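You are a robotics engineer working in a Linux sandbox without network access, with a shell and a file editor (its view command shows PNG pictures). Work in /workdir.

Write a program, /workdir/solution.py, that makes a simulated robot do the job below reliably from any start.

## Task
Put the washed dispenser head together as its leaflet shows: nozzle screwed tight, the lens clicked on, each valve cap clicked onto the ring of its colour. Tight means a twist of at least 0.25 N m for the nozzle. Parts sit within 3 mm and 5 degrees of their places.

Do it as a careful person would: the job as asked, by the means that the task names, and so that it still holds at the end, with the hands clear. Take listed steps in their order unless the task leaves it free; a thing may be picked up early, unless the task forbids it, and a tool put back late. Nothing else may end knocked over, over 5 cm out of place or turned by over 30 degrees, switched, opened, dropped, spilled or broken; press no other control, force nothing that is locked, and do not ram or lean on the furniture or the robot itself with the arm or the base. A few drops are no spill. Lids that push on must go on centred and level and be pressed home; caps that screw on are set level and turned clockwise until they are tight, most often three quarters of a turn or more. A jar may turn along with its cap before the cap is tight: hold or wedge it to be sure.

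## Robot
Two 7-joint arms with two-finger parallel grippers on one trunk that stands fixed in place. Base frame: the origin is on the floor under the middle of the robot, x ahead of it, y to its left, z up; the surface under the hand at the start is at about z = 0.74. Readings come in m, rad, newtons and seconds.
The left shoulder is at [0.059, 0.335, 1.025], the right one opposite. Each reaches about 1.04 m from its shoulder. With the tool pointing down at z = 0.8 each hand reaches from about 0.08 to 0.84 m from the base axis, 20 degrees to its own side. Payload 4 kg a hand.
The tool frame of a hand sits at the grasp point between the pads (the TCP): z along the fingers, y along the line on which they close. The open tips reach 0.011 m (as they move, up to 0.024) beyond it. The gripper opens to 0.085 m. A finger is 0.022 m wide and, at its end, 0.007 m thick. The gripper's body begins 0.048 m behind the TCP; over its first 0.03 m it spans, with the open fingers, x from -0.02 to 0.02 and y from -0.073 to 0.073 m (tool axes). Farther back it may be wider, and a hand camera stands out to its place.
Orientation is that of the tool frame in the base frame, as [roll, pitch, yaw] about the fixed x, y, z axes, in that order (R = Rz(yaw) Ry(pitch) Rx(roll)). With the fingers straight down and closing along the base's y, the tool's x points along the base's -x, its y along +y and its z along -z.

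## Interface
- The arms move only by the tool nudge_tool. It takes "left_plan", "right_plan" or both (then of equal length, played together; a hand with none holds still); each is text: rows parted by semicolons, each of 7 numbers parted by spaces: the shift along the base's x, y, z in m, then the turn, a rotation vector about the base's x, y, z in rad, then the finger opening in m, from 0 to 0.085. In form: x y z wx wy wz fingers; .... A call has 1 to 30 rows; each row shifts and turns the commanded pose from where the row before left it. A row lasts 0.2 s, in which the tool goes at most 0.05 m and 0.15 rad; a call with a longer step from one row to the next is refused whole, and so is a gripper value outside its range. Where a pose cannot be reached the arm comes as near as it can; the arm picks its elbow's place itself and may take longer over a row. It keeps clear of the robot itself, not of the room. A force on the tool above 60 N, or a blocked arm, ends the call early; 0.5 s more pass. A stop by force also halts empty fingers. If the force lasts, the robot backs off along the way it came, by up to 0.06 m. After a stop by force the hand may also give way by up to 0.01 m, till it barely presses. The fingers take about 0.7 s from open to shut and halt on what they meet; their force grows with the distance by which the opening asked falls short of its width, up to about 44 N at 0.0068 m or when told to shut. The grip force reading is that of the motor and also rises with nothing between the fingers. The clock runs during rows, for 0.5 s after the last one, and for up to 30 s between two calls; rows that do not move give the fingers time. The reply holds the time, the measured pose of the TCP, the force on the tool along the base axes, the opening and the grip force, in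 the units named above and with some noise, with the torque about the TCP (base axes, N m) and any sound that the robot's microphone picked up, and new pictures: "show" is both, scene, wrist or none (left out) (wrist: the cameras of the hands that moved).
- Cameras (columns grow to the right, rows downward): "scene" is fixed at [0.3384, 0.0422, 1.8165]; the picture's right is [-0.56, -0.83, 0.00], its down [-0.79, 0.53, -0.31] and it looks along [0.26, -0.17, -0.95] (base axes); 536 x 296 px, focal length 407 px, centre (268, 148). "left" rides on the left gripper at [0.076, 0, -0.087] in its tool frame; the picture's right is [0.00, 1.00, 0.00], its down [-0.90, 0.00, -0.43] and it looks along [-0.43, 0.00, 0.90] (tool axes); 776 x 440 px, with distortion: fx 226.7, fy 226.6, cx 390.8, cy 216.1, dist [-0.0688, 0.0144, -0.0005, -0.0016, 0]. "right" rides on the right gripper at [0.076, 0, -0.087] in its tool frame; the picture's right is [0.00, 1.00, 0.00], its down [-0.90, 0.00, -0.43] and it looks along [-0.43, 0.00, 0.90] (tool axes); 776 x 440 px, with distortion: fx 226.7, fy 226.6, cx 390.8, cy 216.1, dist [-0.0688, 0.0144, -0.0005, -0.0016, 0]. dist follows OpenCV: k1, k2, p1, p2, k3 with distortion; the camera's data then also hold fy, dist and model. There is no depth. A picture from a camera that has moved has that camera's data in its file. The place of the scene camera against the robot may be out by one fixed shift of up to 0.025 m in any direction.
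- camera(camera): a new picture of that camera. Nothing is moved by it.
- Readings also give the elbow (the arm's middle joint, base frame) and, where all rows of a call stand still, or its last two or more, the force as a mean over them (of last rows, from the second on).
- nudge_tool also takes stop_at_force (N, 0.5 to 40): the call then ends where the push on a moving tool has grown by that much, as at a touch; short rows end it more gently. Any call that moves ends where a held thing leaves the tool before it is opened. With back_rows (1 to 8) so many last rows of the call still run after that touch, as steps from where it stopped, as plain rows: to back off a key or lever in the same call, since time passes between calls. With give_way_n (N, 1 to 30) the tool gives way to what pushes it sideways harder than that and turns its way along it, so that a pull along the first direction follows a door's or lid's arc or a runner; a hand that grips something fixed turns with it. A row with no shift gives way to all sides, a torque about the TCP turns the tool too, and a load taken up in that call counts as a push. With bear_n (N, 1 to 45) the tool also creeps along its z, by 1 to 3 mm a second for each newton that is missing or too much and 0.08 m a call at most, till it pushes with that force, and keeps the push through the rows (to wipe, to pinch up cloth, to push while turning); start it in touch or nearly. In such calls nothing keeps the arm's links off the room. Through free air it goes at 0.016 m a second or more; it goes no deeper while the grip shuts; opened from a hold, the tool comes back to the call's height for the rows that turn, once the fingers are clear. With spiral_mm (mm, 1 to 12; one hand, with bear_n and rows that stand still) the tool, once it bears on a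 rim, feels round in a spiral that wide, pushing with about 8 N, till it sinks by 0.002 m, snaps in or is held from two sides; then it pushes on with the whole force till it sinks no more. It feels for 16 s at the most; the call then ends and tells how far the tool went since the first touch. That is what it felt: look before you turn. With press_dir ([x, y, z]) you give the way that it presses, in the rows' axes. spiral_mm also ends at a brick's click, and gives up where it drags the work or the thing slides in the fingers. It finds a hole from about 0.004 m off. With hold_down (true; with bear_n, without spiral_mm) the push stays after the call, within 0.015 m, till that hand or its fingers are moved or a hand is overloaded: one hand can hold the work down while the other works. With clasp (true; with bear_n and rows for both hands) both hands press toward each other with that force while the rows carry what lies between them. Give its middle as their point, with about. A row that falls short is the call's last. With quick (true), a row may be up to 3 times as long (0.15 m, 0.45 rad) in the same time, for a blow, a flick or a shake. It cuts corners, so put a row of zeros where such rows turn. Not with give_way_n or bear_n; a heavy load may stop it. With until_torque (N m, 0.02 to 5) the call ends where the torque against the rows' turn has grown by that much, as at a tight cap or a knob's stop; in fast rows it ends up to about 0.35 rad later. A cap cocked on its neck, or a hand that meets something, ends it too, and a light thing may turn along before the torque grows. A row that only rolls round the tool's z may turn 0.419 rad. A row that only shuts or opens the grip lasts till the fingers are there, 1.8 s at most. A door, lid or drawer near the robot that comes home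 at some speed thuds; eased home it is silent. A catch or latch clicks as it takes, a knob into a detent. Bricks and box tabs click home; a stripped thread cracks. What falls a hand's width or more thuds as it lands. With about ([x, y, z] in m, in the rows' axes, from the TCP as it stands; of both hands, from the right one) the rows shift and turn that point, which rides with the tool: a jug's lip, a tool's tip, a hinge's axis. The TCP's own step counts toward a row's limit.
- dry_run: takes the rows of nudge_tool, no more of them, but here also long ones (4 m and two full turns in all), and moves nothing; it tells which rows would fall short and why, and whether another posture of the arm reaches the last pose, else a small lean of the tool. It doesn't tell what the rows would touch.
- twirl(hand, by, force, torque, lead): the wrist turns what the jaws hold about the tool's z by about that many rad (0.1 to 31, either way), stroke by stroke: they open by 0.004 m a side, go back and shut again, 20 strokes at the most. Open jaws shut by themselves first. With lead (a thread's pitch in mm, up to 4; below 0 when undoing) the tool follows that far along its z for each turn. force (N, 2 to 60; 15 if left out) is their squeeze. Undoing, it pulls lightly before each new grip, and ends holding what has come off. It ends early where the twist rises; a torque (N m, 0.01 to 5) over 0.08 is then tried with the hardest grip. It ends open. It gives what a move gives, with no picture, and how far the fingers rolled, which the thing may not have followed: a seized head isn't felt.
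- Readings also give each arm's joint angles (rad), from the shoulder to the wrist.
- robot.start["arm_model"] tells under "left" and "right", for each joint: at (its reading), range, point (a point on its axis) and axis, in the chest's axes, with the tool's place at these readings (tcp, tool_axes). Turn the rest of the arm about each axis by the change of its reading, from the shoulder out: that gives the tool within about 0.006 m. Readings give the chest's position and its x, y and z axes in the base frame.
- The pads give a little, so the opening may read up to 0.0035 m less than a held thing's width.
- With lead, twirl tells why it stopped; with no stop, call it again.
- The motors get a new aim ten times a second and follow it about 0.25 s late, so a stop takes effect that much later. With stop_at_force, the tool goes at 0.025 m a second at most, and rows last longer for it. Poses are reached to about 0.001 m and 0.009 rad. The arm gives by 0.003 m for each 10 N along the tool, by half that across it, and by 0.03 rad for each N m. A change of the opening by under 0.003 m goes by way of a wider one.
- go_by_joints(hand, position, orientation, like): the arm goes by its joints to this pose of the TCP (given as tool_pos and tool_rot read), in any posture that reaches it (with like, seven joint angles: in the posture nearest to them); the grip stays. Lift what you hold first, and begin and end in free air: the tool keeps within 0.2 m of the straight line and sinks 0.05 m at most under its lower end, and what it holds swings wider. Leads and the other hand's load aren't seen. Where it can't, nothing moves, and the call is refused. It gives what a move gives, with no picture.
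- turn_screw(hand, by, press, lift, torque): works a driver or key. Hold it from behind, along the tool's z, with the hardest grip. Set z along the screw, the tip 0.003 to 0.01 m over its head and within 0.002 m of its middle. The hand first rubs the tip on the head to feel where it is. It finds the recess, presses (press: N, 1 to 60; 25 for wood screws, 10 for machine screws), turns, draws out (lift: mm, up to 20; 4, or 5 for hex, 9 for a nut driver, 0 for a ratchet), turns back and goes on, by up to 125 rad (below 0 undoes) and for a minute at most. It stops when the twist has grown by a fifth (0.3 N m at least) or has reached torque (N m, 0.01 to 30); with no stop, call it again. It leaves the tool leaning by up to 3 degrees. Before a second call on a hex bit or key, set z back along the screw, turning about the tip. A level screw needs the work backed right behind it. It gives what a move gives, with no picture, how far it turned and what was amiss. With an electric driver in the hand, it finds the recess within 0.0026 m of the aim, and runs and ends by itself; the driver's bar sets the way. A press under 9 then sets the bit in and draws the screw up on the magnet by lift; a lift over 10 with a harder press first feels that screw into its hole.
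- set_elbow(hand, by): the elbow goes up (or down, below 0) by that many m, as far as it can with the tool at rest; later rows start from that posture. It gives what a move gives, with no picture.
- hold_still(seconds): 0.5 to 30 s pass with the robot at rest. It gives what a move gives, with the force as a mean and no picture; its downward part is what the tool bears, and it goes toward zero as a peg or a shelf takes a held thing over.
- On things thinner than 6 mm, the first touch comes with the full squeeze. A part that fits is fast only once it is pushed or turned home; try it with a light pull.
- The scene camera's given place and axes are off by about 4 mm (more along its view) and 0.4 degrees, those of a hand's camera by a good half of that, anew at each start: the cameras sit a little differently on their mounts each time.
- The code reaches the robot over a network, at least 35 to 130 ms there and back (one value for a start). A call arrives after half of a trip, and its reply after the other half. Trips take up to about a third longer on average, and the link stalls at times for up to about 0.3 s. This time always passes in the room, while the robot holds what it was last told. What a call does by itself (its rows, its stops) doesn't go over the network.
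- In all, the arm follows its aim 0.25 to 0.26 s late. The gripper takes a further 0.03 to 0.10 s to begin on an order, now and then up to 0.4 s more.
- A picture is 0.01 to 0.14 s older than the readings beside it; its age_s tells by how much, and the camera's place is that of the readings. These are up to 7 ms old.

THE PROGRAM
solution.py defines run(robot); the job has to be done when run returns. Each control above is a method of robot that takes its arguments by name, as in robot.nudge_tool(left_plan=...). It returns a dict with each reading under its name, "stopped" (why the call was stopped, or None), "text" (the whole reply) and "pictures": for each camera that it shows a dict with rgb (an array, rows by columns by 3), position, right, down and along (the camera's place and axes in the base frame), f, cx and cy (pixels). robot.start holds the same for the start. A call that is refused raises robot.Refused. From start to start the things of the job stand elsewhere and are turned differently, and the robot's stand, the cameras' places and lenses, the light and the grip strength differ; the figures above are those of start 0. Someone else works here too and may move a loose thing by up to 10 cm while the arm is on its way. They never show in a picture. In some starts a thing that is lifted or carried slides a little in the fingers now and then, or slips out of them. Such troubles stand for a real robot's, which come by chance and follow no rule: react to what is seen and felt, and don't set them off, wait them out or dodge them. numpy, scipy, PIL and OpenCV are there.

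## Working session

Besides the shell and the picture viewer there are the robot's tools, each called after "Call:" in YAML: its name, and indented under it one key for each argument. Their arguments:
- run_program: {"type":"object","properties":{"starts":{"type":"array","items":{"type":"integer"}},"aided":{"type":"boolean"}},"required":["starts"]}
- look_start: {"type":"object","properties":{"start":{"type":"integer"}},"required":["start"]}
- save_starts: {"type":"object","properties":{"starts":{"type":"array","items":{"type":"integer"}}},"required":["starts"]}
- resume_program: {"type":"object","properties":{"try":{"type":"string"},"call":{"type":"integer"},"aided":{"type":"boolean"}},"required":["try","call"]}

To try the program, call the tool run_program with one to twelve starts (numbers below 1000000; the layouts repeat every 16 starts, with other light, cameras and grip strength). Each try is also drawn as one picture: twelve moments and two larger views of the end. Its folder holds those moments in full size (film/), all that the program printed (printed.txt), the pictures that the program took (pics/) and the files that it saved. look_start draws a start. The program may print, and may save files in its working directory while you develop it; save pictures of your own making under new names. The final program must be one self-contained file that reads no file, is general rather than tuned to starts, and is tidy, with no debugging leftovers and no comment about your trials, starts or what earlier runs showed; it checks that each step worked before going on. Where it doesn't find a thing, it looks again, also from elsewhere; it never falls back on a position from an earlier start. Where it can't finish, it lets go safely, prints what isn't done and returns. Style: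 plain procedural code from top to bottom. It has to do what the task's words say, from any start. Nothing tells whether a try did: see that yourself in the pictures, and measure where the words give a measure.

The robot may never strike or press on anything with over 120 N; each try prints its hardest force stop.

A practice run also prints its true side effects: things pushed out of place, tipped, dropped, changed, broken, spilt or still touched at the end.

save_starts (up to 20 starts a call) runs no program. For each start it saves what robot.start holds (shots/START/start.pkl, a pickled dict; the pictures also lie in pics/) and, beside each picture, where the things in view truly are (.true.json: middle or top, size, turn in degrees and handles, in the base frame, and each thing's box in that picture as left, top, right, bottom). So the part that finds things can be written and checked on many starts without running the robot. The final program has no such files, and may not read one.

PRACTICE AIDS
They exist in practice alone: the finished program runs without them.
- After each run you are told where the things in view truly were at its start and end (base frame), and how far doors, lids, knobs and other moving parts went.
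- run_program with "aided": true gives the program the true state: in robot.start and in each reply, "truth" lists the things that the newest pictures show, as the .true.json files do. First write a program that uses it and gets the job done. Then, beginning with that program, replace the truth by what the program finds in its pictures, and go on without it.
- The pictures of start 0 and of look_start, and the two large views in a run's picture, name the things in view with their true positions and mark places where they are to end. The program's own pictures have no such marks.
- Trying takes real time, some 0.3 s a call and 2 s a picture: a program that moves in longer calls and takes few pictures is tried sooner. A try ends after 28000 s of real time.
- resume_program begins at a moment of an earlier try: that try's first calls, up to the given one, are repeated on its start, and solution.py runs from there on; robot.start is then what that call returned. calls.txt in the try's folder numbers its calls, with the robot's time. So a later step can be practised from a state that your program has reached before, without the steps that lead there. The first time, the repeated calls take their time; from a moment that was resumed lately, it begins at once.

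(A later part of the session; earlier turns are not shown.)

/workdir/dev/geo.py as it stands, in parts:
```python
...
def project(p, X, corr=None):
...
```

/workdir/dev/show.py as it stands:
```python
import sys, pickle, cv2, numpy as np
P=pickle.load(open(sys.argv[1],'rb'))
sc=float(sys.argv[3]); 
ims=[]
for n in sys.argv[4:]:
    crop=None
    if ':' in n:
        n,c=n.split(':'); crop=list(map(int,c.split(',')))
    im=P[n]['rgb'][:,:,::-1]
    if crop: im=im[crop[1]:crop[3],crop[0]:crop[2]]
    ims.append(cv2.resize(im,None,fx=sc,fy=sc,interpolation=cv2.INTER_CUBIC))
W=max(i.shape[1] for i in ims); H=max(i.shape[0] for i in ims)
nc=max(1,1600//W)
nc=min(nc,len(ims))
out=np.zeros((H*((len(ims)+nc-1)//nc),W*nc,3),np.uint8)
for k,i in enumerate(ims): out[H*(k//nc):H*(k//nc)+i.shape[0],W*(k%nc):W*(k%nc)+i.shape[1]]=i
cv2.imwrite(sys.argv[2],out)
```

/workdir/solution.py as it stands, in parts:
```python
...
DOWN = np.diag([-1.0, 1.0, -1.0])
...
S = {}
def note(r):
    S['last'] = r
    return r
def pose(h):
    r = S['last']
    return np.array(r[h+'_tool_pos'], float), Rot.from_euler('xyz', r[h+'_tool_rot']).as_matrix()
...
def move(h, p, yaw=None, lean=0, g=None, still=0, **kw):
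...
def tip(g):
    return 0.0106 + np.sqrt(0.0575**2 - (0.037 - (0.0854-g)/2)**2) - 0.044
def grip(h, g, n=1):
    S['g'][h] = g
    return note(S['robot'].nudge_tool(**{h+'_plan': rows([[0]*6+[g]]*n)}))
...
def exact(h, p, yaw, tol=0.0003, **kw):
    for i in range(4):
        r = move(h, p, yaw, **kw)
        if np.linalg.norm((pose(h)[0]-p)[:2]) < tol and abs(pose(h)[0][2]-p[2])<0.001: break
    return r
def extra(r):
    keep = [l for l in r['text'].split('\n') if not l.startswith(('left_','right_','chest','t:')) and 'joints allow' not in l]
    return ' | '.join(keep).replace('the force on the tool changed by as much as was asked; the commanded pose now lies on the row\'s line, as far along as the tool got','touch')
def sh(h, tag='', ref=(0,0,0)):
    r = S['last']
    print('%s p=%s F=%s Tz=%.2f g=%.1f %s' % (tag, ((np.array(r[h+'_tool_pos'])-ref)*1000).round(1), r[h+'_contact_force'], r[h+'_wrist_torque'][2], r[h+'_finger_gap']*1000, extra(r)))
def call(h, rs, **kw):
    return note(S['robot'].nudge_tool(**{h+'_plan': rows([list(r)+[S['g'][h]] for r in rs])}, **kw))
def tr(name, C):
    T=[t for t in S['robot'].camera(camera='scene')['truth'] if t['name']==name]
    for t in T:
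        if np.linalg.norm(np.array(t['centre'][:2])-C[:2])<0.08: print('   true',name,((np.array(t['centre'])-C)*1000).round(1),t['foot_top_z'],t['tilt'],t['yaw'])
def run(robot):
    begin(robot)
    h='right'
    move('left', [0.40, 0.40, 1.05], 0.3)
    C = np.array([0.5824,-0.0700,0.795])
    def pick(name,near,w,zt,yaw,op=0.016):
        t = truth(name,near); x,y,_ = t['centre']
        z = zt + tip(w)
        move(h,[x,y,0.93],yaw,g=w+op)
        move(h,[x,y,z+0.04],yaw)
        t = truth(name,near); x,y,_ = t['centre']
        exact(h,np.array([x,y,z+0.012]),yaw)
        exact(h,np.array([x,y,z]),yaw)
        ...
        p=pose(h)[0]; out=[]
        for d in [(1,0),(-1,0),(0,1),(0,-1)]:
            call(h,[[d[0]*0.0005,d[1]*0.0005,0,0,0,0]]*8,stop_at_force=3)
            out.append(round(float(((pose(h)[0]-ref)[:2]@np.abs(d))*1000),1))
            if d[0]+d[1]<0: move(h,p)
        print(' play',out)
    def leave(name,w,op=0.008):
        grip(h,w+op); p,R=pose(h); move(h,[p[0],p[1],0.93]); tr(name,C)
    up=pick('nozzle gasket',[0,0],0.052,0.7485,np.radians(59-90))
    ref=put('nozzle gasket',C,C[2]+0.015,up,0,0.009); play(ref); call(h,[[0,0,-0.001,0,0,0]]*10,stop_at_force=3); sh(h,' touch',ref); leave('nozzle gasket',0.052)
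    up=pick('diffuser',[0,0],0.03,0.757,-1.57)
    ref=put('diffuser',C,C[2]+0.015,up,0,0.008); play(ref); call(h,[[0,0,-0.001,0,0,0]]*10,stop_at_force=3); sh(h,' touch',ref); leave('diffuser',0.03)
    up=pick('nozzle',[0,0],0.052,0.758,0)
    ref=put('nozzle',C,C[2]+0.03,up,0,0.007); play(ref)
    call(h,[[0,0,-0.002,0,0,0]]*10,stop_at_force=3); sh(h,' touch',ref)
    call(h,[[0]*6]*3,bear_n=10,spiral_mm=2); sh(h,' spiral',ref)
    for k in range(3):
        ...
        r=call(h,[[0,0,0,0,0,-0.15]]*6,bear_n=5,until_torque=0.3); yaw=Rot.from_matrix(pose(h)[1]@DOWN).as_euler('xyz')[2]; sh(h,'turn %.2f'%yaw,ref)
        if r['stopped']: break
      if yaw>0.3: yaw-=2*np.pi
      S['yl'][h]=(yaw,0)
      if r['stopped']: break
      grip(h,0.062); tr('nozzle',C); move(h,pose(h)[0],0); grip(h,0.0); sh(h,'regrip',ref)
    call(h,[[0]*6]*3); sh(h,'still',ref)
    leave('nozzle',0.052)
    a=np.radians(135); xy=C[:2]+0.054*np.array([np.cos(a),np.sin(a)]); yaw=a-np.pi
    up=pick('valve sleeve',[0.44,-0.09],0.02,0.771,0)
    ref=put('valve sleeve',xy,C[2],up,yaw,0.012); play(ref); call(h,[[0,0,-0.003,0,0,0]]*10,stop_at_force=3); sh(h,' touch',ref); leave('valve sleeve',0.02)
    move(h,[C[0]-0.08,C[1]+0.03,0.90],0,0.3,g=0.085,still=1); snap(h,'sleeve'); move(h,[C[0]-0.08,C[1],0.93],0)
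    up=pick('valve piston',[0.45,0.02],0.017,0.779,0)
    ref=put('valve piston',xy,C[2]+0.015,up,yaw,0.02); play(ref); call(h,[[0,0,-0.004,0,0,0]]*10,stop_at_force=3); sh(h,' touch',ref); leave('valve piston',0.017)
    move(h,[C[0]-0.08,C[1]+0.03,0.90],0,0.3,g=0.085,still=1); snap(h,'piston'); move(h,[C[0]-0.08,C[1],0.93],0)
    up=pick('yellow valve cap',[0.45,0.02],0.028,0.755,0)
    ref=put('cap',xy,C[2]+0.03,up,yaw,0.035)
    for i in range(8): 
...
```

View /workdir/v/a.png

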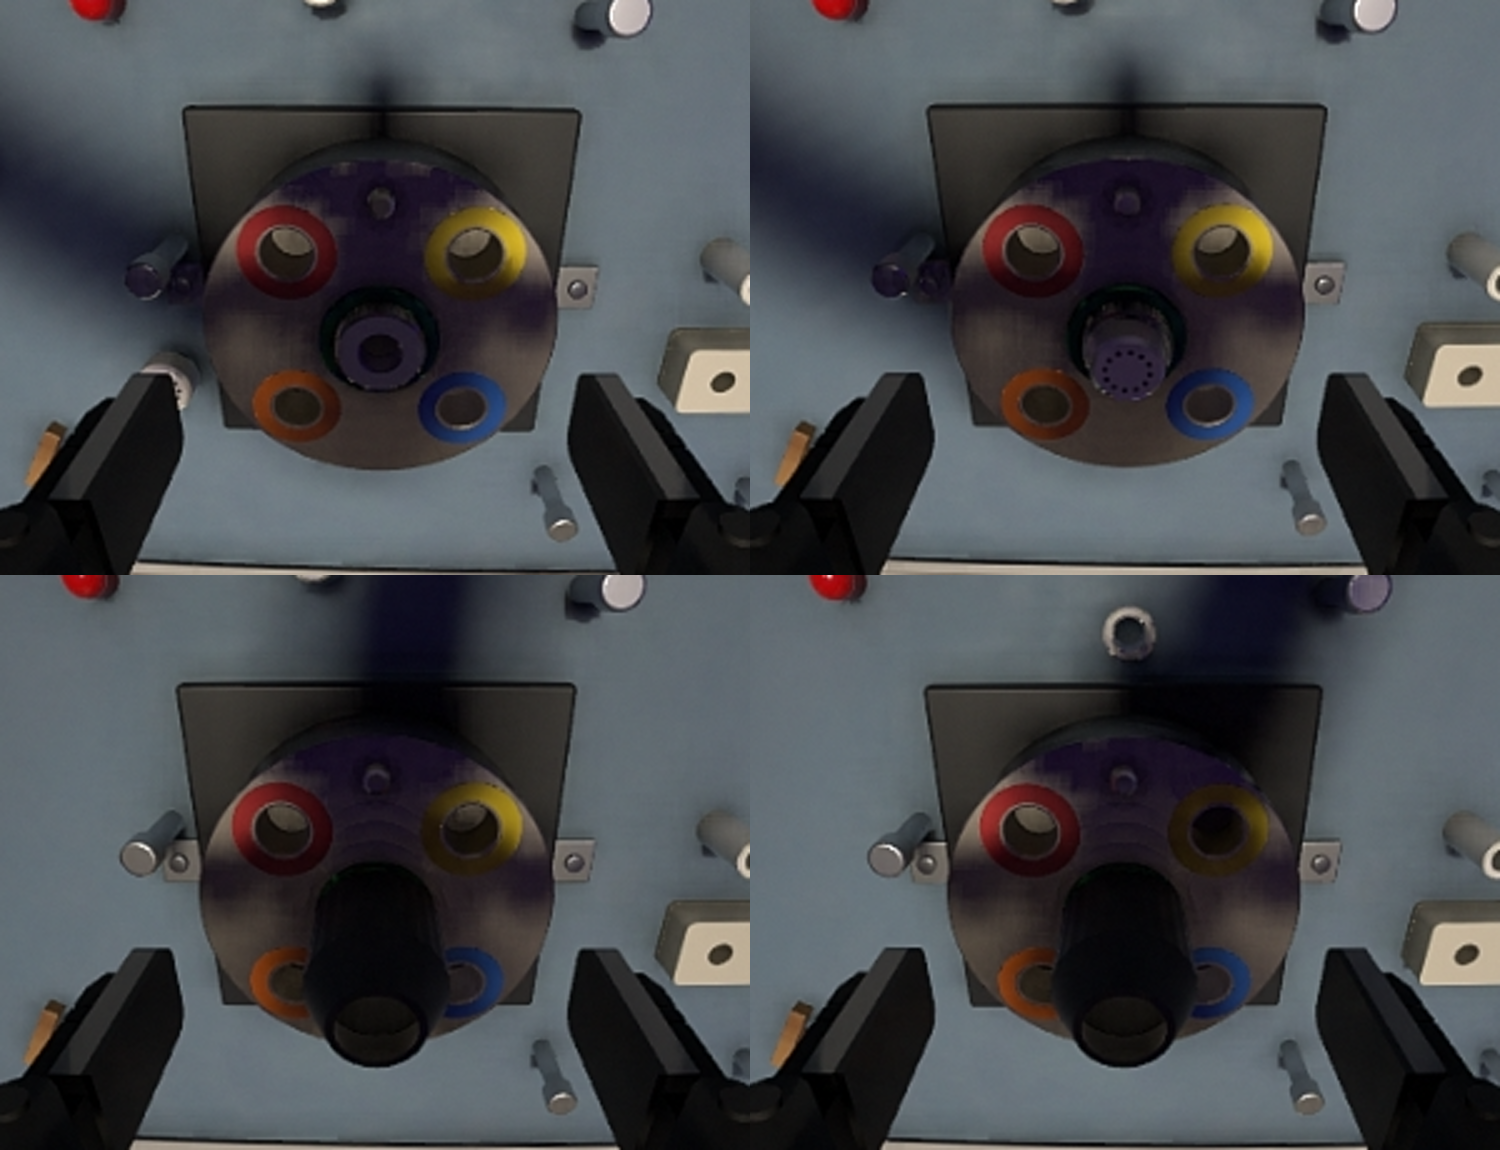

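```bash
cd /workdir; sed -n 72,100p runs/007_start0/calls.txt | tr '\n' ';'; python3 - <<'EOF'
s=open('/workdir/solution.py').read()
a=s.index("    up=pick('nozzle gasket'"); b=s.index("    a=np.radians(135)")
s=s[:a]+'''    S['g'][h]=0.0
    ref=np.array([C[0],C[1],C[2]+0.758+tip(0.052)-0.0006-0.74]); sh(h,'begin',ref)
    for k in range(4):
        r=note(robot.twirl(hand=h,by=6.0,force=30,torque=0.35,lead=3)); sh(h,'twirl',ref); tr('nozzle',C)
        if 'twist' in extra(r) or r['stopped']: break
    yaw=Rot.from_matrix(pose(h)[1]@DOWN).as_euler('xyz')[2]; print(yaw, r['right_joint angles'])
    S['yl'][h]=(yaw if yaw<0.7 else yaw-2*np.pi,0); S['g'][h]=0.062
    exact(h,np.array([C[0],C[1],pose(h)[0][2]]),-0.3); grip(h,0.0); sh(h,'regrip',ref)
    for i in range(8):
        r=call(h,[[0,0,0,0,0,-0.02],[0]*6,[0]*6]); sh(h,'turn %.3f'%Rot.from_matrix(pose(h)[1]@DOWN).as_euler('xyz')[2],ref)
        if abs(r[h+'_wrist_torque'][2])>0.45: break
    yaw=Rot.from_matrix(pose(h)[1]@DOWN).as_euler('xyz')[2];S['yl'][h]=(yaw,0)
    leave('nozzle',0.052)
'''+s[b:]
s=s.replace("    move('left', [0.40, 0.40, 1.05], 0.3)\n","")
s=s.replace("[0.44,-0.09],0.02,0.771,0)","[0.44,-0.09],0.02,0.768,0)")
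open('/workdir/solution.py','w').write(s)
EOF
```

```text
72 94.2 s nudge_tool;73 96.4 s nudge_tool;74 98.6 s nudge_tool;75 99.4 s nudge_tool;76 101.7 s nudge_tool;77 103.9 s nudge_tool;78 104.7 s nudge_tool;79 106.7 s nudge_tool;80 123.9 s nudge_tool;81 125.8 s nudge_tool;82 127.8 s nudge_tool;83 129.7 s nudge_tool;84 131.7 s nudge_tool;85 133.6 s nudge_tool;86 135.0 s nudge_tool;87 135.2 s camera;88 141.8 s nudge_tool;89 143.3 s nudge_tool;90 145.0 s nudge_tool;91 146.9 s nudge_tool;92 148.9 s nudge_tool;93 150.8 s nudge_tool;94 152.7 s nudge_tool;95 154.7 s nudge_tool;96 156.6 s nudge_tool;97 156.7 s camera;98 163.3 s nudge_tool;99 164.9 s nudge_tool;100 166.6 s nudge_tool;
```

Call:
resume_program:
  try: "007_start0"
  call: 79
  aided: true

```text
start 0: the program ran to its end; ended at 356 s after 142 calls; force stops 0; side effects: none; picture: runs/008_start0/film.png
truly, at the start (base frame, m): valve sleeve middle [0.776, 0.214, 0.76], turned 22.0 degrees; valve piston middle [0.453, 0.018, 0.764], turned 163.0 degrees; valve sleeve middle [0.442, -0.093, 0.76], turned 19.0 degrees; valve piston middle [0.721, 0.167, 0.764], turned 95.0 degrees; valve sleeve middle [0.785, 0.303, 0.76], turned 180.0 degrees; valve piston middle [0.71, 0.033, 0.764], turned 120.0 degrees; valve sleeve middle [0.564, 0.105, 0.76], turned -26.0 degrees; valve piston middle [0.56, -0.173, 0.764], turned 115.0 degrees; nozzle gasket middle [0.705, -0.264, 0.752], turned 59.0 degrees; diffuser middle [0.632, -0.183, 0.753], turned -59.0 degrees; yellow valve cap middle [0.415, -0.475, 0.756], turned 26.0 degrees; blue valve cap middle [0.599, -0.398, 0.756], turned -115.0 degrees; orange valve cap middle [0.585, -0.458, 0.756], turned -90.0 degrees; red valve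 cap middle [0.584, -0.509, 0.756], turned 106.0 degrees; nozzle middle [0.509, -0.298, 0.772], turned 25.0 degrees; pilot lens middle [0.448, -0.189, 0.751], turned -20.0 degrees
truly, at the end (base frame, m): valve sleeve middle [0.776, 0.214, 0.76], turned 22.0 degrees; valve piston middle [0.544, -0.032, 0.797], turned 119.0 degrees; valve sleeve middle [0.544, -0.032, 0.789], turned -25.0 degrees; valve piston middle [0.721, 0.167, 0.764], turned 95.0 degrees; valve sleeve middle [0.785, 0.303, 0.76], turned 180.0 degrees; valve piston middle [0.71, 0.033, 0.764], turned 120.0 degrees; valve sleeve middle [0.564, 0.105, 0.76], turned -26.0 degrees; valve piston middle [0.56, -0.173, 0.764], turned 115.0 degrees; nozzle gasket middle [0.582, -0.07, 0.797], turned 89.0 degrees; diffuser middle [0.582, -0.069, 0.81], turned 45.0 degrees; yellow valve cap middle [0.544, -0.032, 0.811], turned -19.0 degrees; blue valve cap middle [0.599, -0.398, 0.756], turned -115.0 degrees; orange valve cap middle [0.585, -0.458, 0.756], turned -90.0 degrees; red valve cap middle [0.584, -0.509, 0.756], turned 106.0 degrees; nozzle middle [0.582, -0.07, 0.832], turned 16.0 degrees; pilot lens middle [0.521, -0.07, 0.806], turned -17.0 degrees
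, 0.4] Tz=0.51 g=50.9 
   true nozzle [-0.4  0.  37. ] [0.8, 0.864] 0 16.0
valve sleeve gripped p=[ 0.7 -0.8 -0.9] F=[0.0, 0.0, 0.5] Tz=0.00 g=19.9 
 above p=[-0.1 -0.4  3. ] F=[0.1, 0.6, -0.1] Tz=0.02 g=19.9 
 touch p=[  0.1   0.4 -11.9] F=[-0.7, 0.2, 0.5] Tz=0.00 g=19.9 
 play [0.9, -0.3, 0.8, -1.1]
 touch p=[ -0.    0.6 -25.9] F=[-0.4, 0.5, 0.3] Tz=0.01 g=19.9 stopped in row 7 (right hand): touch
   true valve sleeve [-38.4  39.   -6. ] [0.769, 0.809] 0 -26.0
valve piston gripped p=[-0.4  0.  -0.2] F=[1.1, 0.4, 0.1] Tz=-0.01 g=17.1 
 above p=[-0.1  0.3 17.5] F=[0.7, -1.4, -0.8] Tz=0.02 g=17.1 
 touch p=[-0.1  0.4 -4.9] F=[-0.2, 0.0, 0.0] Tz=0.00 g=17.1 
 play [0.9, -2.3, 2.0, -1.7]
 touch p=[ -0.5  -0.4 -22. ] F=[-0.4, 0.2, 0.0] Tz=-0.01 g=17.1 stopped in row 6 (right hand): touch
   true valve piston [-38.4  38.    2. ] [0.773, 0.821] 0 119.0
yellow valve cap gripped p=[0.  0.5 0.4] F=[0.1, -0.2, 0.4] Tz=-0.01 g=28.0 
 above p=[ 0.1  0.2 33.4] F=[-0.2, -0.8, 0.0] Tz=-0.04 g=28.0 
 touch p=[-0.   0.3  1.4] F=[-0.4, 0.0, 0.2] Tz=0.00 g=28.0 stopped in row 10 (right hand): touch
  press p=[0.2 0.2 1.3] F=[-2.3, -0.1, 3.6] Tz=-0.02 g=28.0 
  press p=[0.3 0.2 1.2] F=[-2.2, -0.5, 6.2] Tz=0.01 g=28.0 
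  press p=[0.4 0.4 1. ] F=[-4.2, -1.3, 10.4] Tz=0.00 g=28.0 
  press p=[-0.3  0.5  0.3] F=[-5.2, -2.0, 12.8] Tz=-0.01 g=28.0 heard: snap
  press p=[-0.4  0.5  0.3] F=[-5.4, -2.3, 15.6] Tz=-0.05 g=28.0 
  press p=[-0.4  0.5  0.3] F=[-7.6, -4.4, 18.6] Tz=0.04 g=28.0 
  press p=[-0.5  0.6  0.3] F=[-7.2, -3.7, 21.5] Tz=0.02 g=28.0 
  press p=[-0.5  0.6  0.3] F=[-8.4, -4.9, 25.2] Tz=0.05 g=28.0 
   true yellow valve cap [-38.4  38.   16. ] [0.795, 0.827] 0 -19.0
pilot lens gripped p=[ 0.3 -0.2 -0.2] F=[0.2, -0.7, 0.7] Tz=0.00 g=16.8 
 above p=[-0.4  0.6 17.6] F=[-0.4, 0.1, -0.3] Tz=0.01 g=16.8 
 touch p=[ 0.5  0.1 -0. ] F=[2.4, 2.0, -0.9] Tz=-0.02 g=16.8 heard: snap | stopped in row 10 (right hand): touch
  press p=[ 0.5  0.2 -0. ] F=[1.7, 2.3, 1.4] Tz=-0.05 g=16.8 
  press p=[ 0.5  0.2 -0. ] F=[1.5, 1.5, 5.3] Tz=-0.02 g=16.8 
  press p=[ 0.5  0.2 -0. ] F=[0.1, 0.4, 8.7] Tz=-0.02 g=16.8 
  press p=[ 0.5  0.2 -0. ] F=[-1.0, -1.2, 15.2] Tz=-0.02 g=16.8 
  press p=[ 0.4  0.2 -0.1] F=[-3.3, -0.6, 16.9] Tz=-0.02 g=16.8 
  press p=[ 0.4  0.3 -0.1] F=[-2.7, -2.5, 21.1] Tz=-0.02 g=16.8 
  press p=[ 0.4  0.3 -0.2] F=[-3.9, -2.3, 23.3] Tz=0.00 g=16.8 
  press p=[ 0.4  0.3 -0.2] F=[-4.7, -2.4, 27.0] Tz=-0.01 g=16.8 
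   true pilot lens [-61.4   0.   11. ] [0.795, 0.817] 0 -17.0
```

```bash
cd /workdir; d=$(ls -d runs/* | tail -1); head -16 $d/printed.txt | cut -c1-400;  c=270,100,520,300; python3 dev/show.py $d/pics.pkl v/a.png 2.1 "sleeve:$c" "piston:$c" "lens:$c"
```

```text
begin p=[-0.5  0.1 28.3] F=[1.2, 2.1, 0.3] Tz=0.05 g=51.9 stopped in row 10 (right hand): touch
twirl p=[-0.2  0.1 27.2] F=[-0.8, -0.1, 0.2] Tz=0.00 g=64.9 fingers rolled: 6.004 | strokes: 3
   true nozzle [-0.4  0.  41. ] [0.804, 0.868] 0 41.0
twirl p=[ 0.   0.4 26. ] F=[0.4, -0.3, -0.9] Tz=0.01 g=64.9 fingers rolled: 6.004 | strokes: 3
   true nozzle [-0.4  0.  39. ] [0.802, 0.866] 0 57.0
twirl p=[-0.2  0.5 24.4] F=[0.1, 0.7, -0.6] Tz=-0.06 g=64.9 fingers rolled: 6.004 | strokes: 3
   true nozzle [-0.4  0.  37. ] [0.8, 0.864] 0 74.0
twirl p=[ 0.2  0.1 24.8] F=[0.6, 0.3, 0.4] Tz=0.02 g=65.7 fingers rolled: 0.75 | strokes: 3 | stopped: the twist at the wrist rose to the torque asked for
   true nozzle [-0.4  0.  37. ] [0.8, 0.864] 0 18.0
2.927592653589793 [0.471, 0.813, 0.026, 1.244, -0.028, 1.086, -0.654]
regrip p=[ 0.1  0.1 24.8] F=[-0.2, -0.8, 0.9] Tz=0.33 g=50.9 
turn -0.314 p=[ 0.1  0.1 24.8] F=[0.4, 0.9, -0.4] Tz=0.40 g=50.9 
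turn -0.332 p=[ 0.1  0.1 24.7] F=[-0.1, 0.1, 0.4] Tz=0.51 g=50.9 
   true nozzle [-0.4  0.  37. ] [0.8, 0.864] 0 16.0
valve sleeve gripped p=[ 0.7 -0.8 -0.9] F=[0.0, 0.0, 0.5] Tz=0.00 g=19.9 
 above p=[-0.1 -0.4  3. ] F=[0.1, 0.6, -0.1] Tz=0.02 g=19.9 
```

View /workdir/v/a.png

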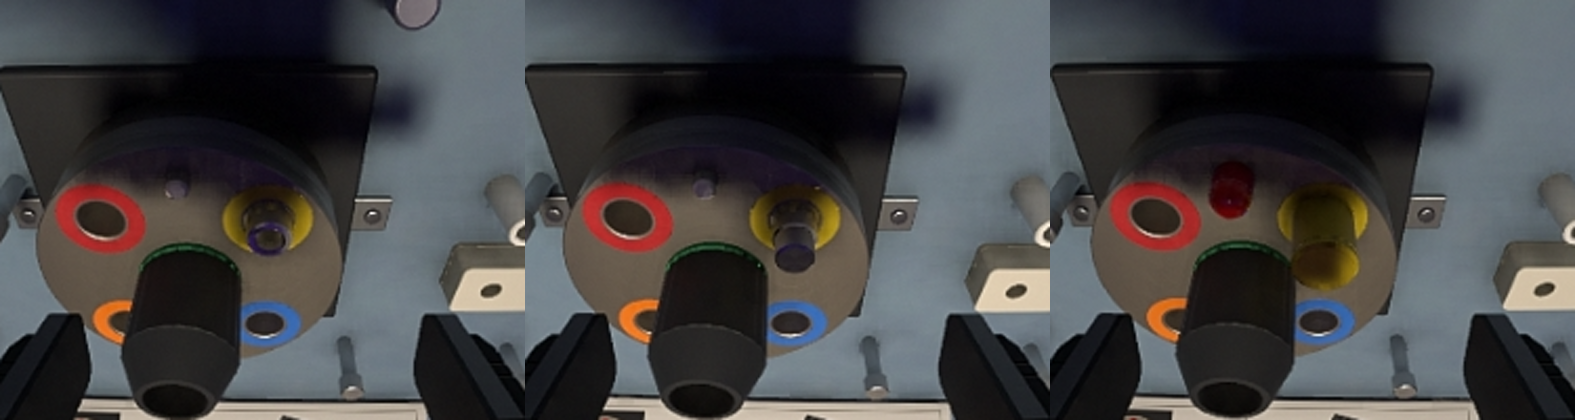

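```bash
cd /workdir; df -h . | tail -1
cat > dev/motion.py <<'EOF'
import cv2
import numpy as np
from scipy import ndimage
from scipy.optimize import least_squares
from scipy.spatial.transform import Rotation

HANDS = ("left", "right")
SIDE = {"left": 1.0, "right": -1.0}
UP = np.array([0.0, 0.0, 1.0])
CAMERA_ON_TOOL = np.array([0.076, 0.0, -0.087])
WRIST_TO_TCP = 0.3095
REACH = 0.715
state = {}

def heading(angle):
    return np.array([np.cos(angle), np.sin(angle), 0.0])

def attitude(yaw, lean=0.0):
    return Rotation.from_euler("yz", [-lean, yaw]).as_matrix() @ np.diag([-1.0, 1.0, -1.0])

def tip_reach(opening):
    return np.sqrt(0.0575 ** 2 - (0.037 - (0.0854 - opening) / 2) ** 2) - 0.0334

def reading(hand, name):
    return np.array(state["reply"][f"{hand}_{name}"], float)

def tool_pose(hand):
    return reading(hand, "tool_pos"), Rotation.from_euler("xyz", reading(hand, "tool_rot")).as_matrix()

def bearing(hand, point):
    offset = point - state["shoulder"][hand]
    return np.arctan2(offset[1], offset[0])

def unwind(angle, near):
    return near + (angle - near + np.pi) % (2 * np.pi) - np.pi

def tool_angles(hand):
    position, axes = tool_pose(hand)
    rough = bearing(hand, position) + SIDE[hand] * (2.8 - reading(hand, "joint angles")[6])
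    yaw = unwind(np.arctan2(-axes[0, 1], axes[1, 1]), rough)
    return yaw, np.arctan2(axes[:, 2] @ heading(yaw), -axes[2, 2])

def wrist_yaw(hand, position, yaw):
    middle = bearing(hand, position) + SIDE[hand] * 2.8
    yaw = unwind(yaw, middle)
    return yaw, abs(yaw - middle)

def reachable(hand, position, yaw, lean=0.0):
    wrist = position - WRIST_TO_TCP * attitude(yaw, lean)[:, 2]
    return 0.3 < np.linalg.norm(wrist - state["shoulder"][hand]) < REACH and wrist_yaw(hand, wrist, yaw)[1] < 2.55

def play(hand, steps, **options):
    rows = [" ".join(f"{v:.5f}" for v in (*step, state["opening"][hand])) for step in steps]
    while rows:
        last = len(rows) <= 30
        state["reply"] = state["robot"].nudge_tool(**{hand + "_plan": "; ".join(rows[:30])}, **{k: v for k, v in options.items() if last or k != "show"})
        rows = rows[30:]
        if state["reply"]["stopped"] or "out of reach" in state["reply"]["text"]:
            return False
    return True

def steps_through(hand, poses, stride=0.045):
    position, axes = tool_pose(hand)
    angles = np.array(tool_angles(hand))
    steps = []
    for goal, *goal_angles in poses:
        shift, turn = goal - position, np.array(goal_angles) - angles
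        count = int(max(1, np.ceil(np.linalg.norm(shift) / stride), np.ceil(np.linalg.norm(turn) / 0.125)))
        for i in range(1, count + 1):
            following = attitude(*(angles + turn * i / count))
            steps.append([*(shift / count), *Rotation.from_matrix(following @ axes.T).as_rotvec()])
            axes = following
        position, angles = goal, np.array(goal_angles)
    return steps
EOF
cat > dev/rec.py <<'EOF'

import pickle as _pickle, time as _time
_REC = []
class _Recorder:
    def __init__(self, robot):
        self.__dict__['r'] = robot
        self.keep('start', robot.start)
    def keep(self, name, r):
        for cam, p in (r.get('pictures') or {}).items():
            q = dict(p); q['png'] = cv2.imencode('.png', q.pop('rgb'), [cv2.IMWRITE_PNG_COMPRESSION, 1])[1]
            src = r if 't' in r else state.get('reply', {})
            q.update(cam=cam, tag=state.get('tag'), truth=r.get('truth'), read={k: v for k, v in src.items() if k not in ('pictures', 'truth', 'text', 'arm_model')})
            with open('pics.rec', 'ab') as f: _pickle.dump(q, f)
    def __getattr__(self, name):
        a = getattr(self.r, name)
        if name in ('start', 'Refused'): return a
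        def f(**kw):
            r = a(**kw); self.keep(name, r)
            if r.get('truth'): state['truth'] = r['truth']
            return r
        return f
EOF
cat dev/motion.py dev/rec.py > solution.py; cat >> solution.py <<'EOF'
GR={'valve sleeve':(0.02,0.017),'valve piston':(0.017,0.023),'nozzle gasket':(0.052,-0.008),'diffuser':(0.03,0.004),'nozzle':(0.052,0.014),'pilot lens':(0.018,0.002)}
def go(h,poses,tag=None,still=0):
    state['tag']=tag
    ok=play(h,steps_through(h,poses)+[[0]*6]*(still+(tag is not None)),**({'show':'wrist'} if tag else {}))
    if not ok: print('!!',tag,[l[:150] for l in state['reply']['text'].split('\n') if 'reach' in l or 'stopped' in l])
    return ok
def fingers(h,g):
    state['opening'][h]=g; play(h,[[0]*6])
def park(h):
    p=tool_pose(h)[0]; y,l=tool_angles(h); q=np.array([0.30,SIDE[h]*0.52,1.02])
    go(h,[(np.array([p[0],p[1],max(p[2],0.93)]),y,l),(q,wrist_yaw(h,q,SIDE[h]*1.6)[0],0)])
def run(robot):
    rng=np.random.default_rng(int(robot.start['left_tool_pos'][0]*1e4))
    state.update(robot=_Recorder(robot),reply=robot.start,opening={'left':0.085,'right':0.085},shoulder={h:np.array([0.059,SIDE[h]*0.335,1.025]) for h in HANDS})
    things=robot.start['truth']
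    for h in HANDS: park(h)
    p=robot.start['pictures']
    for h in HANDS:
        s=SIDE[h]
        for x,y,yaw in [(0.40,0.42,0.6),(0.64,0.40,0.6),(0.64,0.12,0.0),(0.40,0.12,0.0)]:
            yaw*=s; go(h,[(np.array([x,s*y,1.05])-attitude(yaw)@CAMERA_ON_TOOL,yaw,0)],'survey')
        C=np.array([0.57,0.0,0.795])
        for yaw,lean,back in [(0.0,0.3,0.10),(1.3,0,0.03),(2.6,0.0,0.03),(3.9,0,0.03)]:
            yaw*=s; go(h,[(C-back*heading(yaw)+0.19*UP-attitude(yaw,lean)@CAMERA_ON_TOOL,yaw,lean)],'head')
        done=0
        for t in things:
            c=np.array(t['centre'])
            if (c[1]>0.0)!=(h=='left'): continue
            n=t['name']; w,zt=GR.get(n,(0.028,0.006))
            ys=[wrist_yaw(h,c,y)[0] for y in rng.uniform(0,6.28,40)]
            ys=[y for y in ys if reachable(h,np.r_[c[:2],0.87]+0.076*heading(y),y) and reachable(h,np.r_[c[:2],0.87],y) and c[0]+0.076*np.cos(y)<0.76]
            if not ys: continue
            y0=tool_angles(h)[0]; yaw=min(ys[:5],key=lambda y:abs(y-y0))
            state['opening'][h]=0.085
            go(h,[(np.r_[c[:2],0.87]+0.076*heading(yaw),yaw,0)],'A '+n)
            state['opening'][h]=w+0.016
            go(h,[(np.r_[c[:2],0.85],yaw,0)],'B '+n)
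            t=min([u for u in state['truth'] if u['name']==n],key=lambda u:np.linalg.norm(u['centre']-c)); c=np.array(t['centre'])
            others=[np.linalg.norm((u['centre']-c)[:2]) for u in things]; 
            if t['tilt']>5 or sorted(others)[1]<0.055 or np.linalg.norm((c-C)[:2])<0.17 or (abs(c[0]-0.59)<0.07 and c[1]>0.08) or n=='nozzle gasket': continue
            z=t['foot_top_z'][0]+zt+tip_reach(w)
            go(h,[(np.r_[c[:2],z+0.03],yaw,0)]); go(h,[(np.r_[c[:2],z],yaw,0)],'C '+n)
            fingers(h,0)
            def rel():
                u=min([u for u in state['truth'] if u['name']==n],key=lambda u:np.linalg.norm(u['centre']-tool_pose(h)[0])); p,R=tool_pose(h)
                return np.r_[(R.T@(u['centre']-p)*1000),u['tilt']]
            r0=rel()
            go(h,[(np.r_[c[:2],z+0.09],yaw,0)],'H '+n); r1=rel()
            q=np.array([0.42,s*0.15,z+0.09]); go(h,[(q,yaw,0)]); go(h,[(np.r_[c[:2],z+0.09],yaw,0)],'H2 '+n); r2=rel()
            print(n,'t=%.0f'%state['reply']['t'],(r1-r0).round(),(r2-r0).round(),'gap %.1f'%(1000*reading(h,'finger_gap')))
            if reading(h,'finger_gap')>0.005:
                if rng.random()<0.5:
                    go(h,[(np.r_[c[:2],z+0.02],yaw,0)]); play(h,[[0,0,-0.0025,0,0,0]]*9,stop_at_force=2)
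                else: go(h,[(np.r_[c[:2],z+0.06],yaw,0.5)])
            fingers(h,w+0.016); p=tool_pose(h)[0]; go(h,[(np.r_[p[:2],0.88],yaw,0)])
        state['opening'][h]=0.085
        park(h)
    for h in HANDS:
        s=SIDE[h]
        for x,y,yaw in [(0.40,0.42,0.6),(0.64,0.40,0.6),(0.64,0.12,0.0),(0.40,0.12,0.0)]:
            yaw*=s; go(h,[(np.array([x,s*y,1.05])-attitude(yaw)@CAMERA_ON_TOOL,yaw,0)],'survey2')
        for t in list(state['truth']):
            c=np.array(t['centre']); n=t['name']
            if (c[1]>0.0)!=(h=='left') or t['tilt']<5 or c[2]<0.7: continue
            ys=[wrist_yaw(h,c,y)[0] for y in rng.uniform(0,6.28,40)]
            ys=[y for y in ys if reachable(h,np.r_[c[:2],0.87]+0.076*heading(y),y) and reachable(h,np.r_[c[:2],0.87],y) and c[0]+0.076*np.cos(y)<0.76]
            if not ys: continue
            y0=tool_angles(h)[0]; yaw=min(ys[:5],key=lambda y:abs(y-y0))
            go(h,[(np.r_[c[:2],0.87]+0.076*heading(yaw),yaw,0)],'A2 '+n)
            go(h,[(np.r_[c[:2],0.85],yaw,0)],'B2 '+n)
        park(h)
EOF
```

```text
/dev/vda        252G  1.5G   80G   2% /
```

Call:
run_program:
  starts: [0,1,2,11]
  aided: true

```text
start 0: the program ran to its end; ended at 230 s after 127 calls; force stops 0; side effects: none; picture: runs/009_start0/film.png
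truly, at the start (base frame, m): valve sleeve middle [0.776, 0.214, 0.76], turned 22.0 degrees; valve piston middle [0.453, 0.018, 0.764], turned 163.0 degrees; valve sleeve middle [0.442, -0.093, 0.76], turned 19.0 degrees; valve piston middle [0.721, 0.167, 0.764], turned 95.0 degrees; valve sleeve middle [0.785, 0.303, 0.76], turned 180.0 degrees; valve piston middle [0.71, 0.033, 0.764], turned 120.0 degrees; valve sleeve middle [0.564, 0.105, 0.76], turned -26.0 degrees; valve piston middle [0.56, -0.173, 0.764], turned 115.0 degrees; nozzle gasket middle [0.705, -0.264, 0.752], turned 59.0 degrees; diffuser middle [0.632, -0.183, 0.753], turned -59.0 degrees; yellow valve cap middle [0.415, -0.475, 0.756], turned 26.0 degrees; blue valve cap middle [0.599, -0.398, 0.756], turned -115.0 degrees; orange valve cap middle [0.585, -0.458, 0.756], turned -90.0 degrees; red valve cap middle [0.584, -0.509, 0.756], turned 106.0 degrees; nozzle middle [0.509, -0.298, 0.772], turned 25.0 degrees; pilot lens middle [0.448, -0.189, 0.751], turned -20.0 degrees
truly, at the end (base frame, m): valve sleeve middle [0.776, 0.214, 0.76], turned 22.0 degrees; valve piston middle [0.453, 0.018, 0.764], turned 163.0 degrees; valve sleeve middle [0.442, -0.093, 0.76], turned 19.0 degrees; valve piston middle [0.719, 0.166, 0.764], turned 94.0 degrees; valve sleeve middle [0.785, 0.303, 0.76], turned 180.0 degrees; valve piston middle [0.71, 0.033, 0.764], turned 120.0 degrees; valve sleeve middle [0.564, 0.105, 0.76], turned -26.0 degrees; valve piston middle [0.553, -0.216, 0.748], turned 169.0 degrees; nozzle gasket middle [0.705, -0.264, 0.752], turned 59.0 degrees; diffuser middle [0.632, -0.183, 0.753], turned -61.0 degrees; yellow valve cap middle [0.385, -0.477, 0.756], turned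 20.0 degrees; blue valve cap middle [0.654, -0.399, 0.756], turned -69.0 degrees; orange valve cap middle [0.585, -0.458, 0.756], turned -90.0 degrees; red valve cap middle [0.584, -0.509, 0.756], turned 106.0 degrees; nozzle middle [0.51, -0.298, 0.772], turned 25.0 degrees; pilot lens middle [0.493, -0.18, 0.749], turned -74.0 degrees
valve piston t=43 [ 0. -0.  0.  0.] [ 0. -0. -0.  0.] gap 16.5
valve piston t=95 [-0. -0. 90.  0.] [ 1.  1. 90.  0.] gap 0.2
diffuser t=111 [ 0. -1.  0.  0.] [-1. -0.  1. -1.] gap 29.5
yellow valve cap t=130 [-1.  0. -0.  0.] [ 0. -0. -2.  0.] gap 27.4
blue valve cap t=146 [ 0.  0. -1.  0.] [ 1. -0. -0.  0.] gap 28.0
nozzle t=167 [0. 1. 0. 0.] [ 0.  1. -0.  1.] gap 51.5
pilot lens t=184 [ 0. -0.  1.  0.] [ 0. -0.  0.  0.] gap 17.4

start 1: the program ran to its end; ended at 285 s after 170 calls; force stops 0; side effects: none; picture: runs/009_start1/film.png
truly, at the start (base frame, m): valve sleeve middle [0.404, 0.213, 0.76], turned 88.0 degrees; valve piston middle [0.384, 0.052, 0.764], turned 122.0 degrees; valve sleeve middle [0.662, 0.16, 0.76], turned -49.0 degrees; valve piston middle [0.33, 0.115, 0.764], turned 23.0 degrees; valve sleeve middle [0.715, 0.325, 0.76], turned -149.0 degrees; valve piston middle [0.552, 0.294, 0.764], turned -32.0 degrees; valve sleeve middle [0.714, 0.056, 0.76], turned -90.0 degrees; valve piston middle [0.412, 0.132, 0.764], turned -51.0 degrees; nozzle gasket middle [0.571, -0.166, 0.752], turned 100.0 degrees; diffuser middle [0.425, -0.019, 0.753], turned -131.0 degrees; yellow valve cap middle [0.402, -0.242, 0.756], turned 121.0 degrees; blue valve cap middle [0.435, -0.182, 0.756], turned 146.0 degrees; orange valve cap middle [0.721, -0.07, 0.756], turned 29.0 degrees; red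 valve cap middle [0.53, -0.394, 0.756], turned 143.0 degrees; nozzle middle [0.705, -0.211, 0.772], turned 100.0 degrees; pilot lens middle [0.649, -0.262, 0.751], turned 100.0 degrees
truly, at the end (base frame, m): valve sleeve middle [0.403, 0.215, 0.76], turned 89.0 degrees; valve piston middle [0.377, 0.057, 0.748], turned 69.0 degrees; valve sleeve middle [0.664, 0.159, 0.76], turned -48.0 degrees; valve piston middle [0.338, 0.116, 0.748], turned 66.0 degrees; valve sleeve middle [0.714, 0.327, 0.76], turned -148.0 degrees; valve piston middle [0.552, 0.294, 0.764], turned -32.0 degrees; valve sleeve middle [0.714, 0.056, 0.76], turned -90.0 degrees; valve piston middle [0.412, 0.132, 0.764], turned -52.0 degrees; nozzle gasket middle [0.571, -0.166, 0.752], turned 100.0 degrees; diffuser middle [0.425, -0.019, 0.753], turned -131.0 degrees; yellow valve cap middle [0.383, -0.29, 0.754], turned 159.0 degrees; blue valve cap middle [0.434, -0.18, 0.756], turned 146.0 degrees; orange valve cap middle [0.721, -0.07, 0.756], turned 29.0 degrees; red valve cap middle [0.516, -0.42, 0.756], turned 139.0 degrees; nozzle middle [0.706, -0.212, 0.772], turned 99.0 degrees; pilot lens middle [0.649, -0.262, 0.751], turned 101.0 degrees
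valve sleeve t=38 [-1. -1. -0.  0.] [-0.  0. -1.  0.] gap 19.7
valve piston t=53 [ 0. -0. -0.  0.] [ 0.  1. -0.  0.] gap 16.3
valve sleeve t=69 [ 0.  0. -0.  0.] [ 0.  1. -0.  0.] gap 19.5
valve piston t=87 [-0. -0.  0.  0.] [-0. -1.  0.  0.] gap 16.8
valve sleeve t=106 [-0. -0. -0.  1.] [-0. -1.  0.  1.] gap 19.9
valve piston t=124 [-0.  1.  0. -1.] [-0. -0.  0. -1.] gap 16.8
yellow valve cap t=173 [-1. -0.  0.  0.] [-0.  0.  0.  0.] gap 27.3
blue valve cap t=186 [ 0. -1.  0.  0.] [ 0. -0. -0.  0.] gap 27.7
red valve cap t=203 [ 0. -0. -0.  0.] [-0. -0.  0.  0.] gap 26.8
nozzle t=222 [1. 1. 0. 1.] [1. 1. 0. 0.] gap 52.1
pilot lens t=239 [ 0.  0. -0.  0.] [ 1. -0. -0.  0.] gap 17.3

start 2: the program ran to its end; ended at 250 s after 140 calls; force stops 0; side effects: none; picture: runs/009_start2/film.png
truly, at the start (base frame, m): valve sleeve middle [0.568, 0.323, 0.76], turned -176.0 degrees; valve piston middle [0.416, 0.056, 0.764], turned -150.0 degrees; valve sleeve middle [0.719, 0.06, 0.76], turned 52.0 degrees; valve piston middle [0.55, 0.263, 0.764], turned 155.0 degrees; valve sleeve middle [0.528, 0.143, 0.76], turned 55.0 degrees; valve piston middle [0.691, 0.147, 0.764], turned 23.0 degrees; valve sleeve middle [0.502, 0.193, 0.76], turned 117.0 degrees; valve piston middle [0.312, 0.085, 0.764], turned -128.0 degrees; nozzle gasket middle [0.494, -0.202, 0.752], turned 72.0 degrees; diffuser middle [0.735, -0.274, 0.753], turned 30.0 degrees; yellow valve cap middle [0.582, -0.338, 0.756], turned 154.0 degrees; blue valve cap middle [0.425, -0.388, 0.756], turned -72.0 degrees; orange valve cap middle [0.631, -0.158, 0.756], turned 54.0 degrees; red valve cap middle [0.448, -0.07, 0.756], turned -22.0 degrees; nozzle middle [0.377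, -0.216, 0.772], turned 52.0 degrees; pilot lens middle [0.679, -0.192, 0.751], turned 93.0 degrees
truly, at the end (base frame, m): valve sleeve middle [0.568, 0.323, 0.76], turned -176.0 degrees; valve piston middle [0.416, 0.056, 0.764], turned -150.0 degrees; valve sleeve middle [0.719, 0.06, 0.76], turned 52.0 degrees; valve piston middle [0.55, 0.263, 0.764], turned 155.0 degrees; valve sleeve middle [0.528, 0.143, 0.76], turned 55.0 degrees; valve piston middle [0.693, 0.144, 0.764], turned 23.0 degrees; valve sleeve middle [0.509, 0.199, 0.75], turned 133.0 degrees; valve piston middle [0.313, 0.083, 0.748], turned 164.0 degrees; nozzle gasket middle [0.494, -0.202, 0.752], turned 72.0 degrees; diffuser middle [0.734, -0.274, 0.753], turned 30.0 degrees; yellow valve cap middle [0.541, -0.317, 0.754], turned -117.0 degrees; blue valve cap middle [0.488, -0.42, 0.756], turned -72.0 degrees; orange valve cap middle [0.631, -0.158, 0.756], turned 54.0 degrees; red valve cap middle [0.448, -0.07, 0.756], turned -22.0 degrees; nozzle middle [0.363, -0.219, 0.772], turned 48.0 degrees; pilot lens middle [0.68, -0.193, 0.751], turned 93.0 degrees
valve piston t=56 [ 0.  0.  0. -1.] [ 0.  1.  0. -1.] gap 17.0
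valve sleeve t=73 [-0.  0. -0.  0.] [ 0. -0. -0.  1.] gap 19.7
valve piston t=89 [ 0.  0. -0.  1.] [-0.  1.  0.  1.] gap 16.8
diffuser t=135 [-0.  1.  0.  0.] [ 1.  0. -0.  1.] gap 30.0
yellow valve cap t=152 [ 1.  1. -1.  0.] [ 0.  0. -4.  0.] gap 27.4
blue valve cap t=168 [-0.  1. 92.  0.] [-2. -2. 90.  0.] gap 0.2
nozzle t=188 [-0. -0. -0.  0.] [0. 1. 0. 0.] gap 51.7
pilot lens t=204 [ 1. -1. -0.  0.] [-1. -0. -0.  0.] gap 17.2
!! survey2 ['left hand out of reach, approached as far as the arm can: row 7 (row 7: joint 1 at its end (1 is at the shoulder); short by 0.039 m and 0.07 rad)']

start 11: the program ran to its end; ended at 248 s after 134 calls; force stops 0; side effects: none; picture: runs/009_start11/film.png
truly, at the start (base frame, m): valve sleeve middle [0.694, 0.389, 0.76], turned 53.0 degrees; valve piston middle [0.433, 0.136, 0.764], turned -151.0 degrees; valve sleeve middle [0.342, 0.26, 0.76], turned 129.0 degrees; valve piston middle [0.607, 0.213, 0.764], turned 170.0 degrees; valve sleeve middle [0.624, 0.449, 0.76], turned -136.0 degrees; valve piston middle [0.522, 0.223, 0.764], turned 22.0 degrees; valve sleeve middle [0.721, 0.278, 0.76], turned 16.0 degrees; valve piston middle [0.549, 0.31, 0.747], turned 76.0 degrees; nozzle gasket middle [0.589, -0.158, 0.752], turned 116.0 degrees; diffuser middle [0.67, -0.084, 0.753], turned 85.0 degrees; yellow valve cap middle [0.555, -0.077, 0.756], turned -124.0 degrees; blue valve cap middle [0.431, 0.075, 0.756], turned 164.0 degrees; orange valve cap middle [0.658, -0.218, 0.756], turned -10.0 degrees; red valve cap middle [0.695, -0.026, 0.756], turned -18.0 degrees; nozzle middle [0.483, -0.157, 0.772], turned -44.0 degrees; pilot lens middle [0.692, -0.288, 0.751], turned 26.0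 degrees
truly, at the end (base frame, m): valve sleeve middle [0.694, 0.389, 0.76], turned 54.0 degrees; valve piston middle [0.412, 0.111, 0.748], turned 140.0 degrees; valve sleeve middle [0.347, 0.273, 0.75], turned 155.0 degrees; valve piston middle [0.607, 0.213, 0.764], turned 170.0 degrees; valve sleeve middle [0.624, 0.449, 0.76], turned -136.0 degrees; valve piston middle [0.522, 0.223, 0.764], turned 22.0 degrees; valve sleeve middle [0.726, 0.299, 0.75], turned -2.0 degrees; valve piston middle [0.549, 0.31, 0.747], turned 76.0 degrees; nozzle gasket middle [0.589, -0.158, 0.752], turned 116.0 degrees; diffuser middle [0.67, -0.084, 0.753], turned 85.0 degrees; yellow valve cap middle [0.555, -0.077, 0.756], turned -124.0 degrees; blue valve cap middle [0.431, 0.075, 0.756], turned 164.0 degrees; orange valve cap middle [0.66, -0.217, 0.756], turned -10.0 degrees; red valve cap middle [0.695, -0.026, 0.756], turned -18.0 degrees; nozzle middle [0.483, -0.154, 0.772], turned -43.0 degrees; pilot lens middle [0.681, -0.311, 0.749], turned -24.0 degrees
valve sleeve t=41 [-0.  0. -0.  0.] [0. 1. 0. 0.] gap 19.7
valve piston t=57 [ 0. -0.  0.  0.] [-0. -1. -0.  0.] gap 16.7
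valve sleeve t=73 [1. 1. 0. 0.] [1. 0. 0. 0.] gap 20.1
valve sleeve t=103 [ 0. -0. -0.  1.] [1. 0. 0. 0.] gap 19.6
orange valve cap t=163 [-1. -0. -1.  0.] [-0.  0. -0.  0.] gap 27.8
nozzle t=181 [-1. -1. -0.  1.] [-0. -0. -0.  0.] gap 51.4
pilot lens t=199 [ 1.  0. -0.  0.] [ 0. -0. -0.  0.] gap 17.7
```

```bash
cd /workdir; ls runs; du -sh runs/*/pics.rec
```

```text
002_start8
003_start0
004_start0
005_start0
006_start0
007_start0
008_start0
009_start0
009_start1
009_start11
009_start2
32M	runs/009_start0/pics.rec
36M	runs/009_start1/pics.rec
35M	runs/009_start11/pics.rec
36M	runs/009_start2/pics.rec
```

```bash
cd /workdir/dev; cat > data.py <<'EOF'
import pickle, cv2, numpy as np, glob
def load(run, want=None):
    out=[]
    with open(f'/workdir/runs/{run}/pics.rec','rb') as f:
        while True:
            try: q=pickle.load(f)
            except EOFError: break
            q['i']=len(out); q['run']=run
            if want is None or want(q): q['rgb']=cv2.imdecode(q.pop('png'),cv2.IMREAD_COLOR)
            out.append(q)
    return [q for q in out if 'rgb' in q]
def sheet(ims, path='/workdir/v/a.png', width=1600, labels=None):
    W=max(i.shape[1] for i in ims); H=max(i.shape[0] for i in ims); nc=min(len(ims),max(1,width//W))
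    out=np.zeros((H*((len(ims)+nc-1)//nc),W*nc,3),np.uint8)
    for k,i in enumerate(ims):
        if i.ndim==2: i=np.dstack([i]*3)
        out[H*(k//nc):H*(k//nc)+i.shape[0],W*(k%nc):W*(k%nc)+i.shape[1]]=i
        if labels: cv2.putText(out,str(labels[k]),(W*(k%nc)+2,H*(k//nc)+11),0,0.38,(255,255,0),1,cv2.LINE_AA)
    cv2.imwrite(path,out[:,:,::-1])
def crop(im,uv,half,scale):
    M=np.array([[scale,0,(half-uv[0])*scale],[0,scale,(half-uv[1])*scale]],float)
    return cv2.warpAffine(im,M,(int(2*half*scale),)*2,flags=cv2.INTER_CUBIC)
def gamma(im,g=0.6): return (255*(im/255.)**g).astype(np.uint8)
EOF
cat > t3.py <<'EOF'
from data import *; from geo import project
ims=[];lab=[]
for run in ['009_start0','009_start1','009_start11']:
    P=load(run,lambda q:q['tag'] and q['tag'][:2] in('A ','B ','C '))
    seen=set()
    for k,p in enumerate(P):
        n=p['tag'][2:]
        if p['tag'][0]!='C' or (n in seen and n!='valve piston'): continue
        if 'cap' in n and any('cap' in s for s in seen): continue
        seen.add(n)
        t=min([t for t in p['truth'] if t['name']==n],key=lambda t:np.linalg.norm(np.array(t['centre'])-p['read'][p['cam']+'_tool_pos']))
        for q in P[k-2:k+1]:
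            ims.append(gamma(crop(q['rgb'],project(q,t['centre']),44,2))); lab.append(run[9:]+' '+q['tag'])
sheet(ims,labels=lab)
EOF
python3 t3.py
```

```text
(no output)
```

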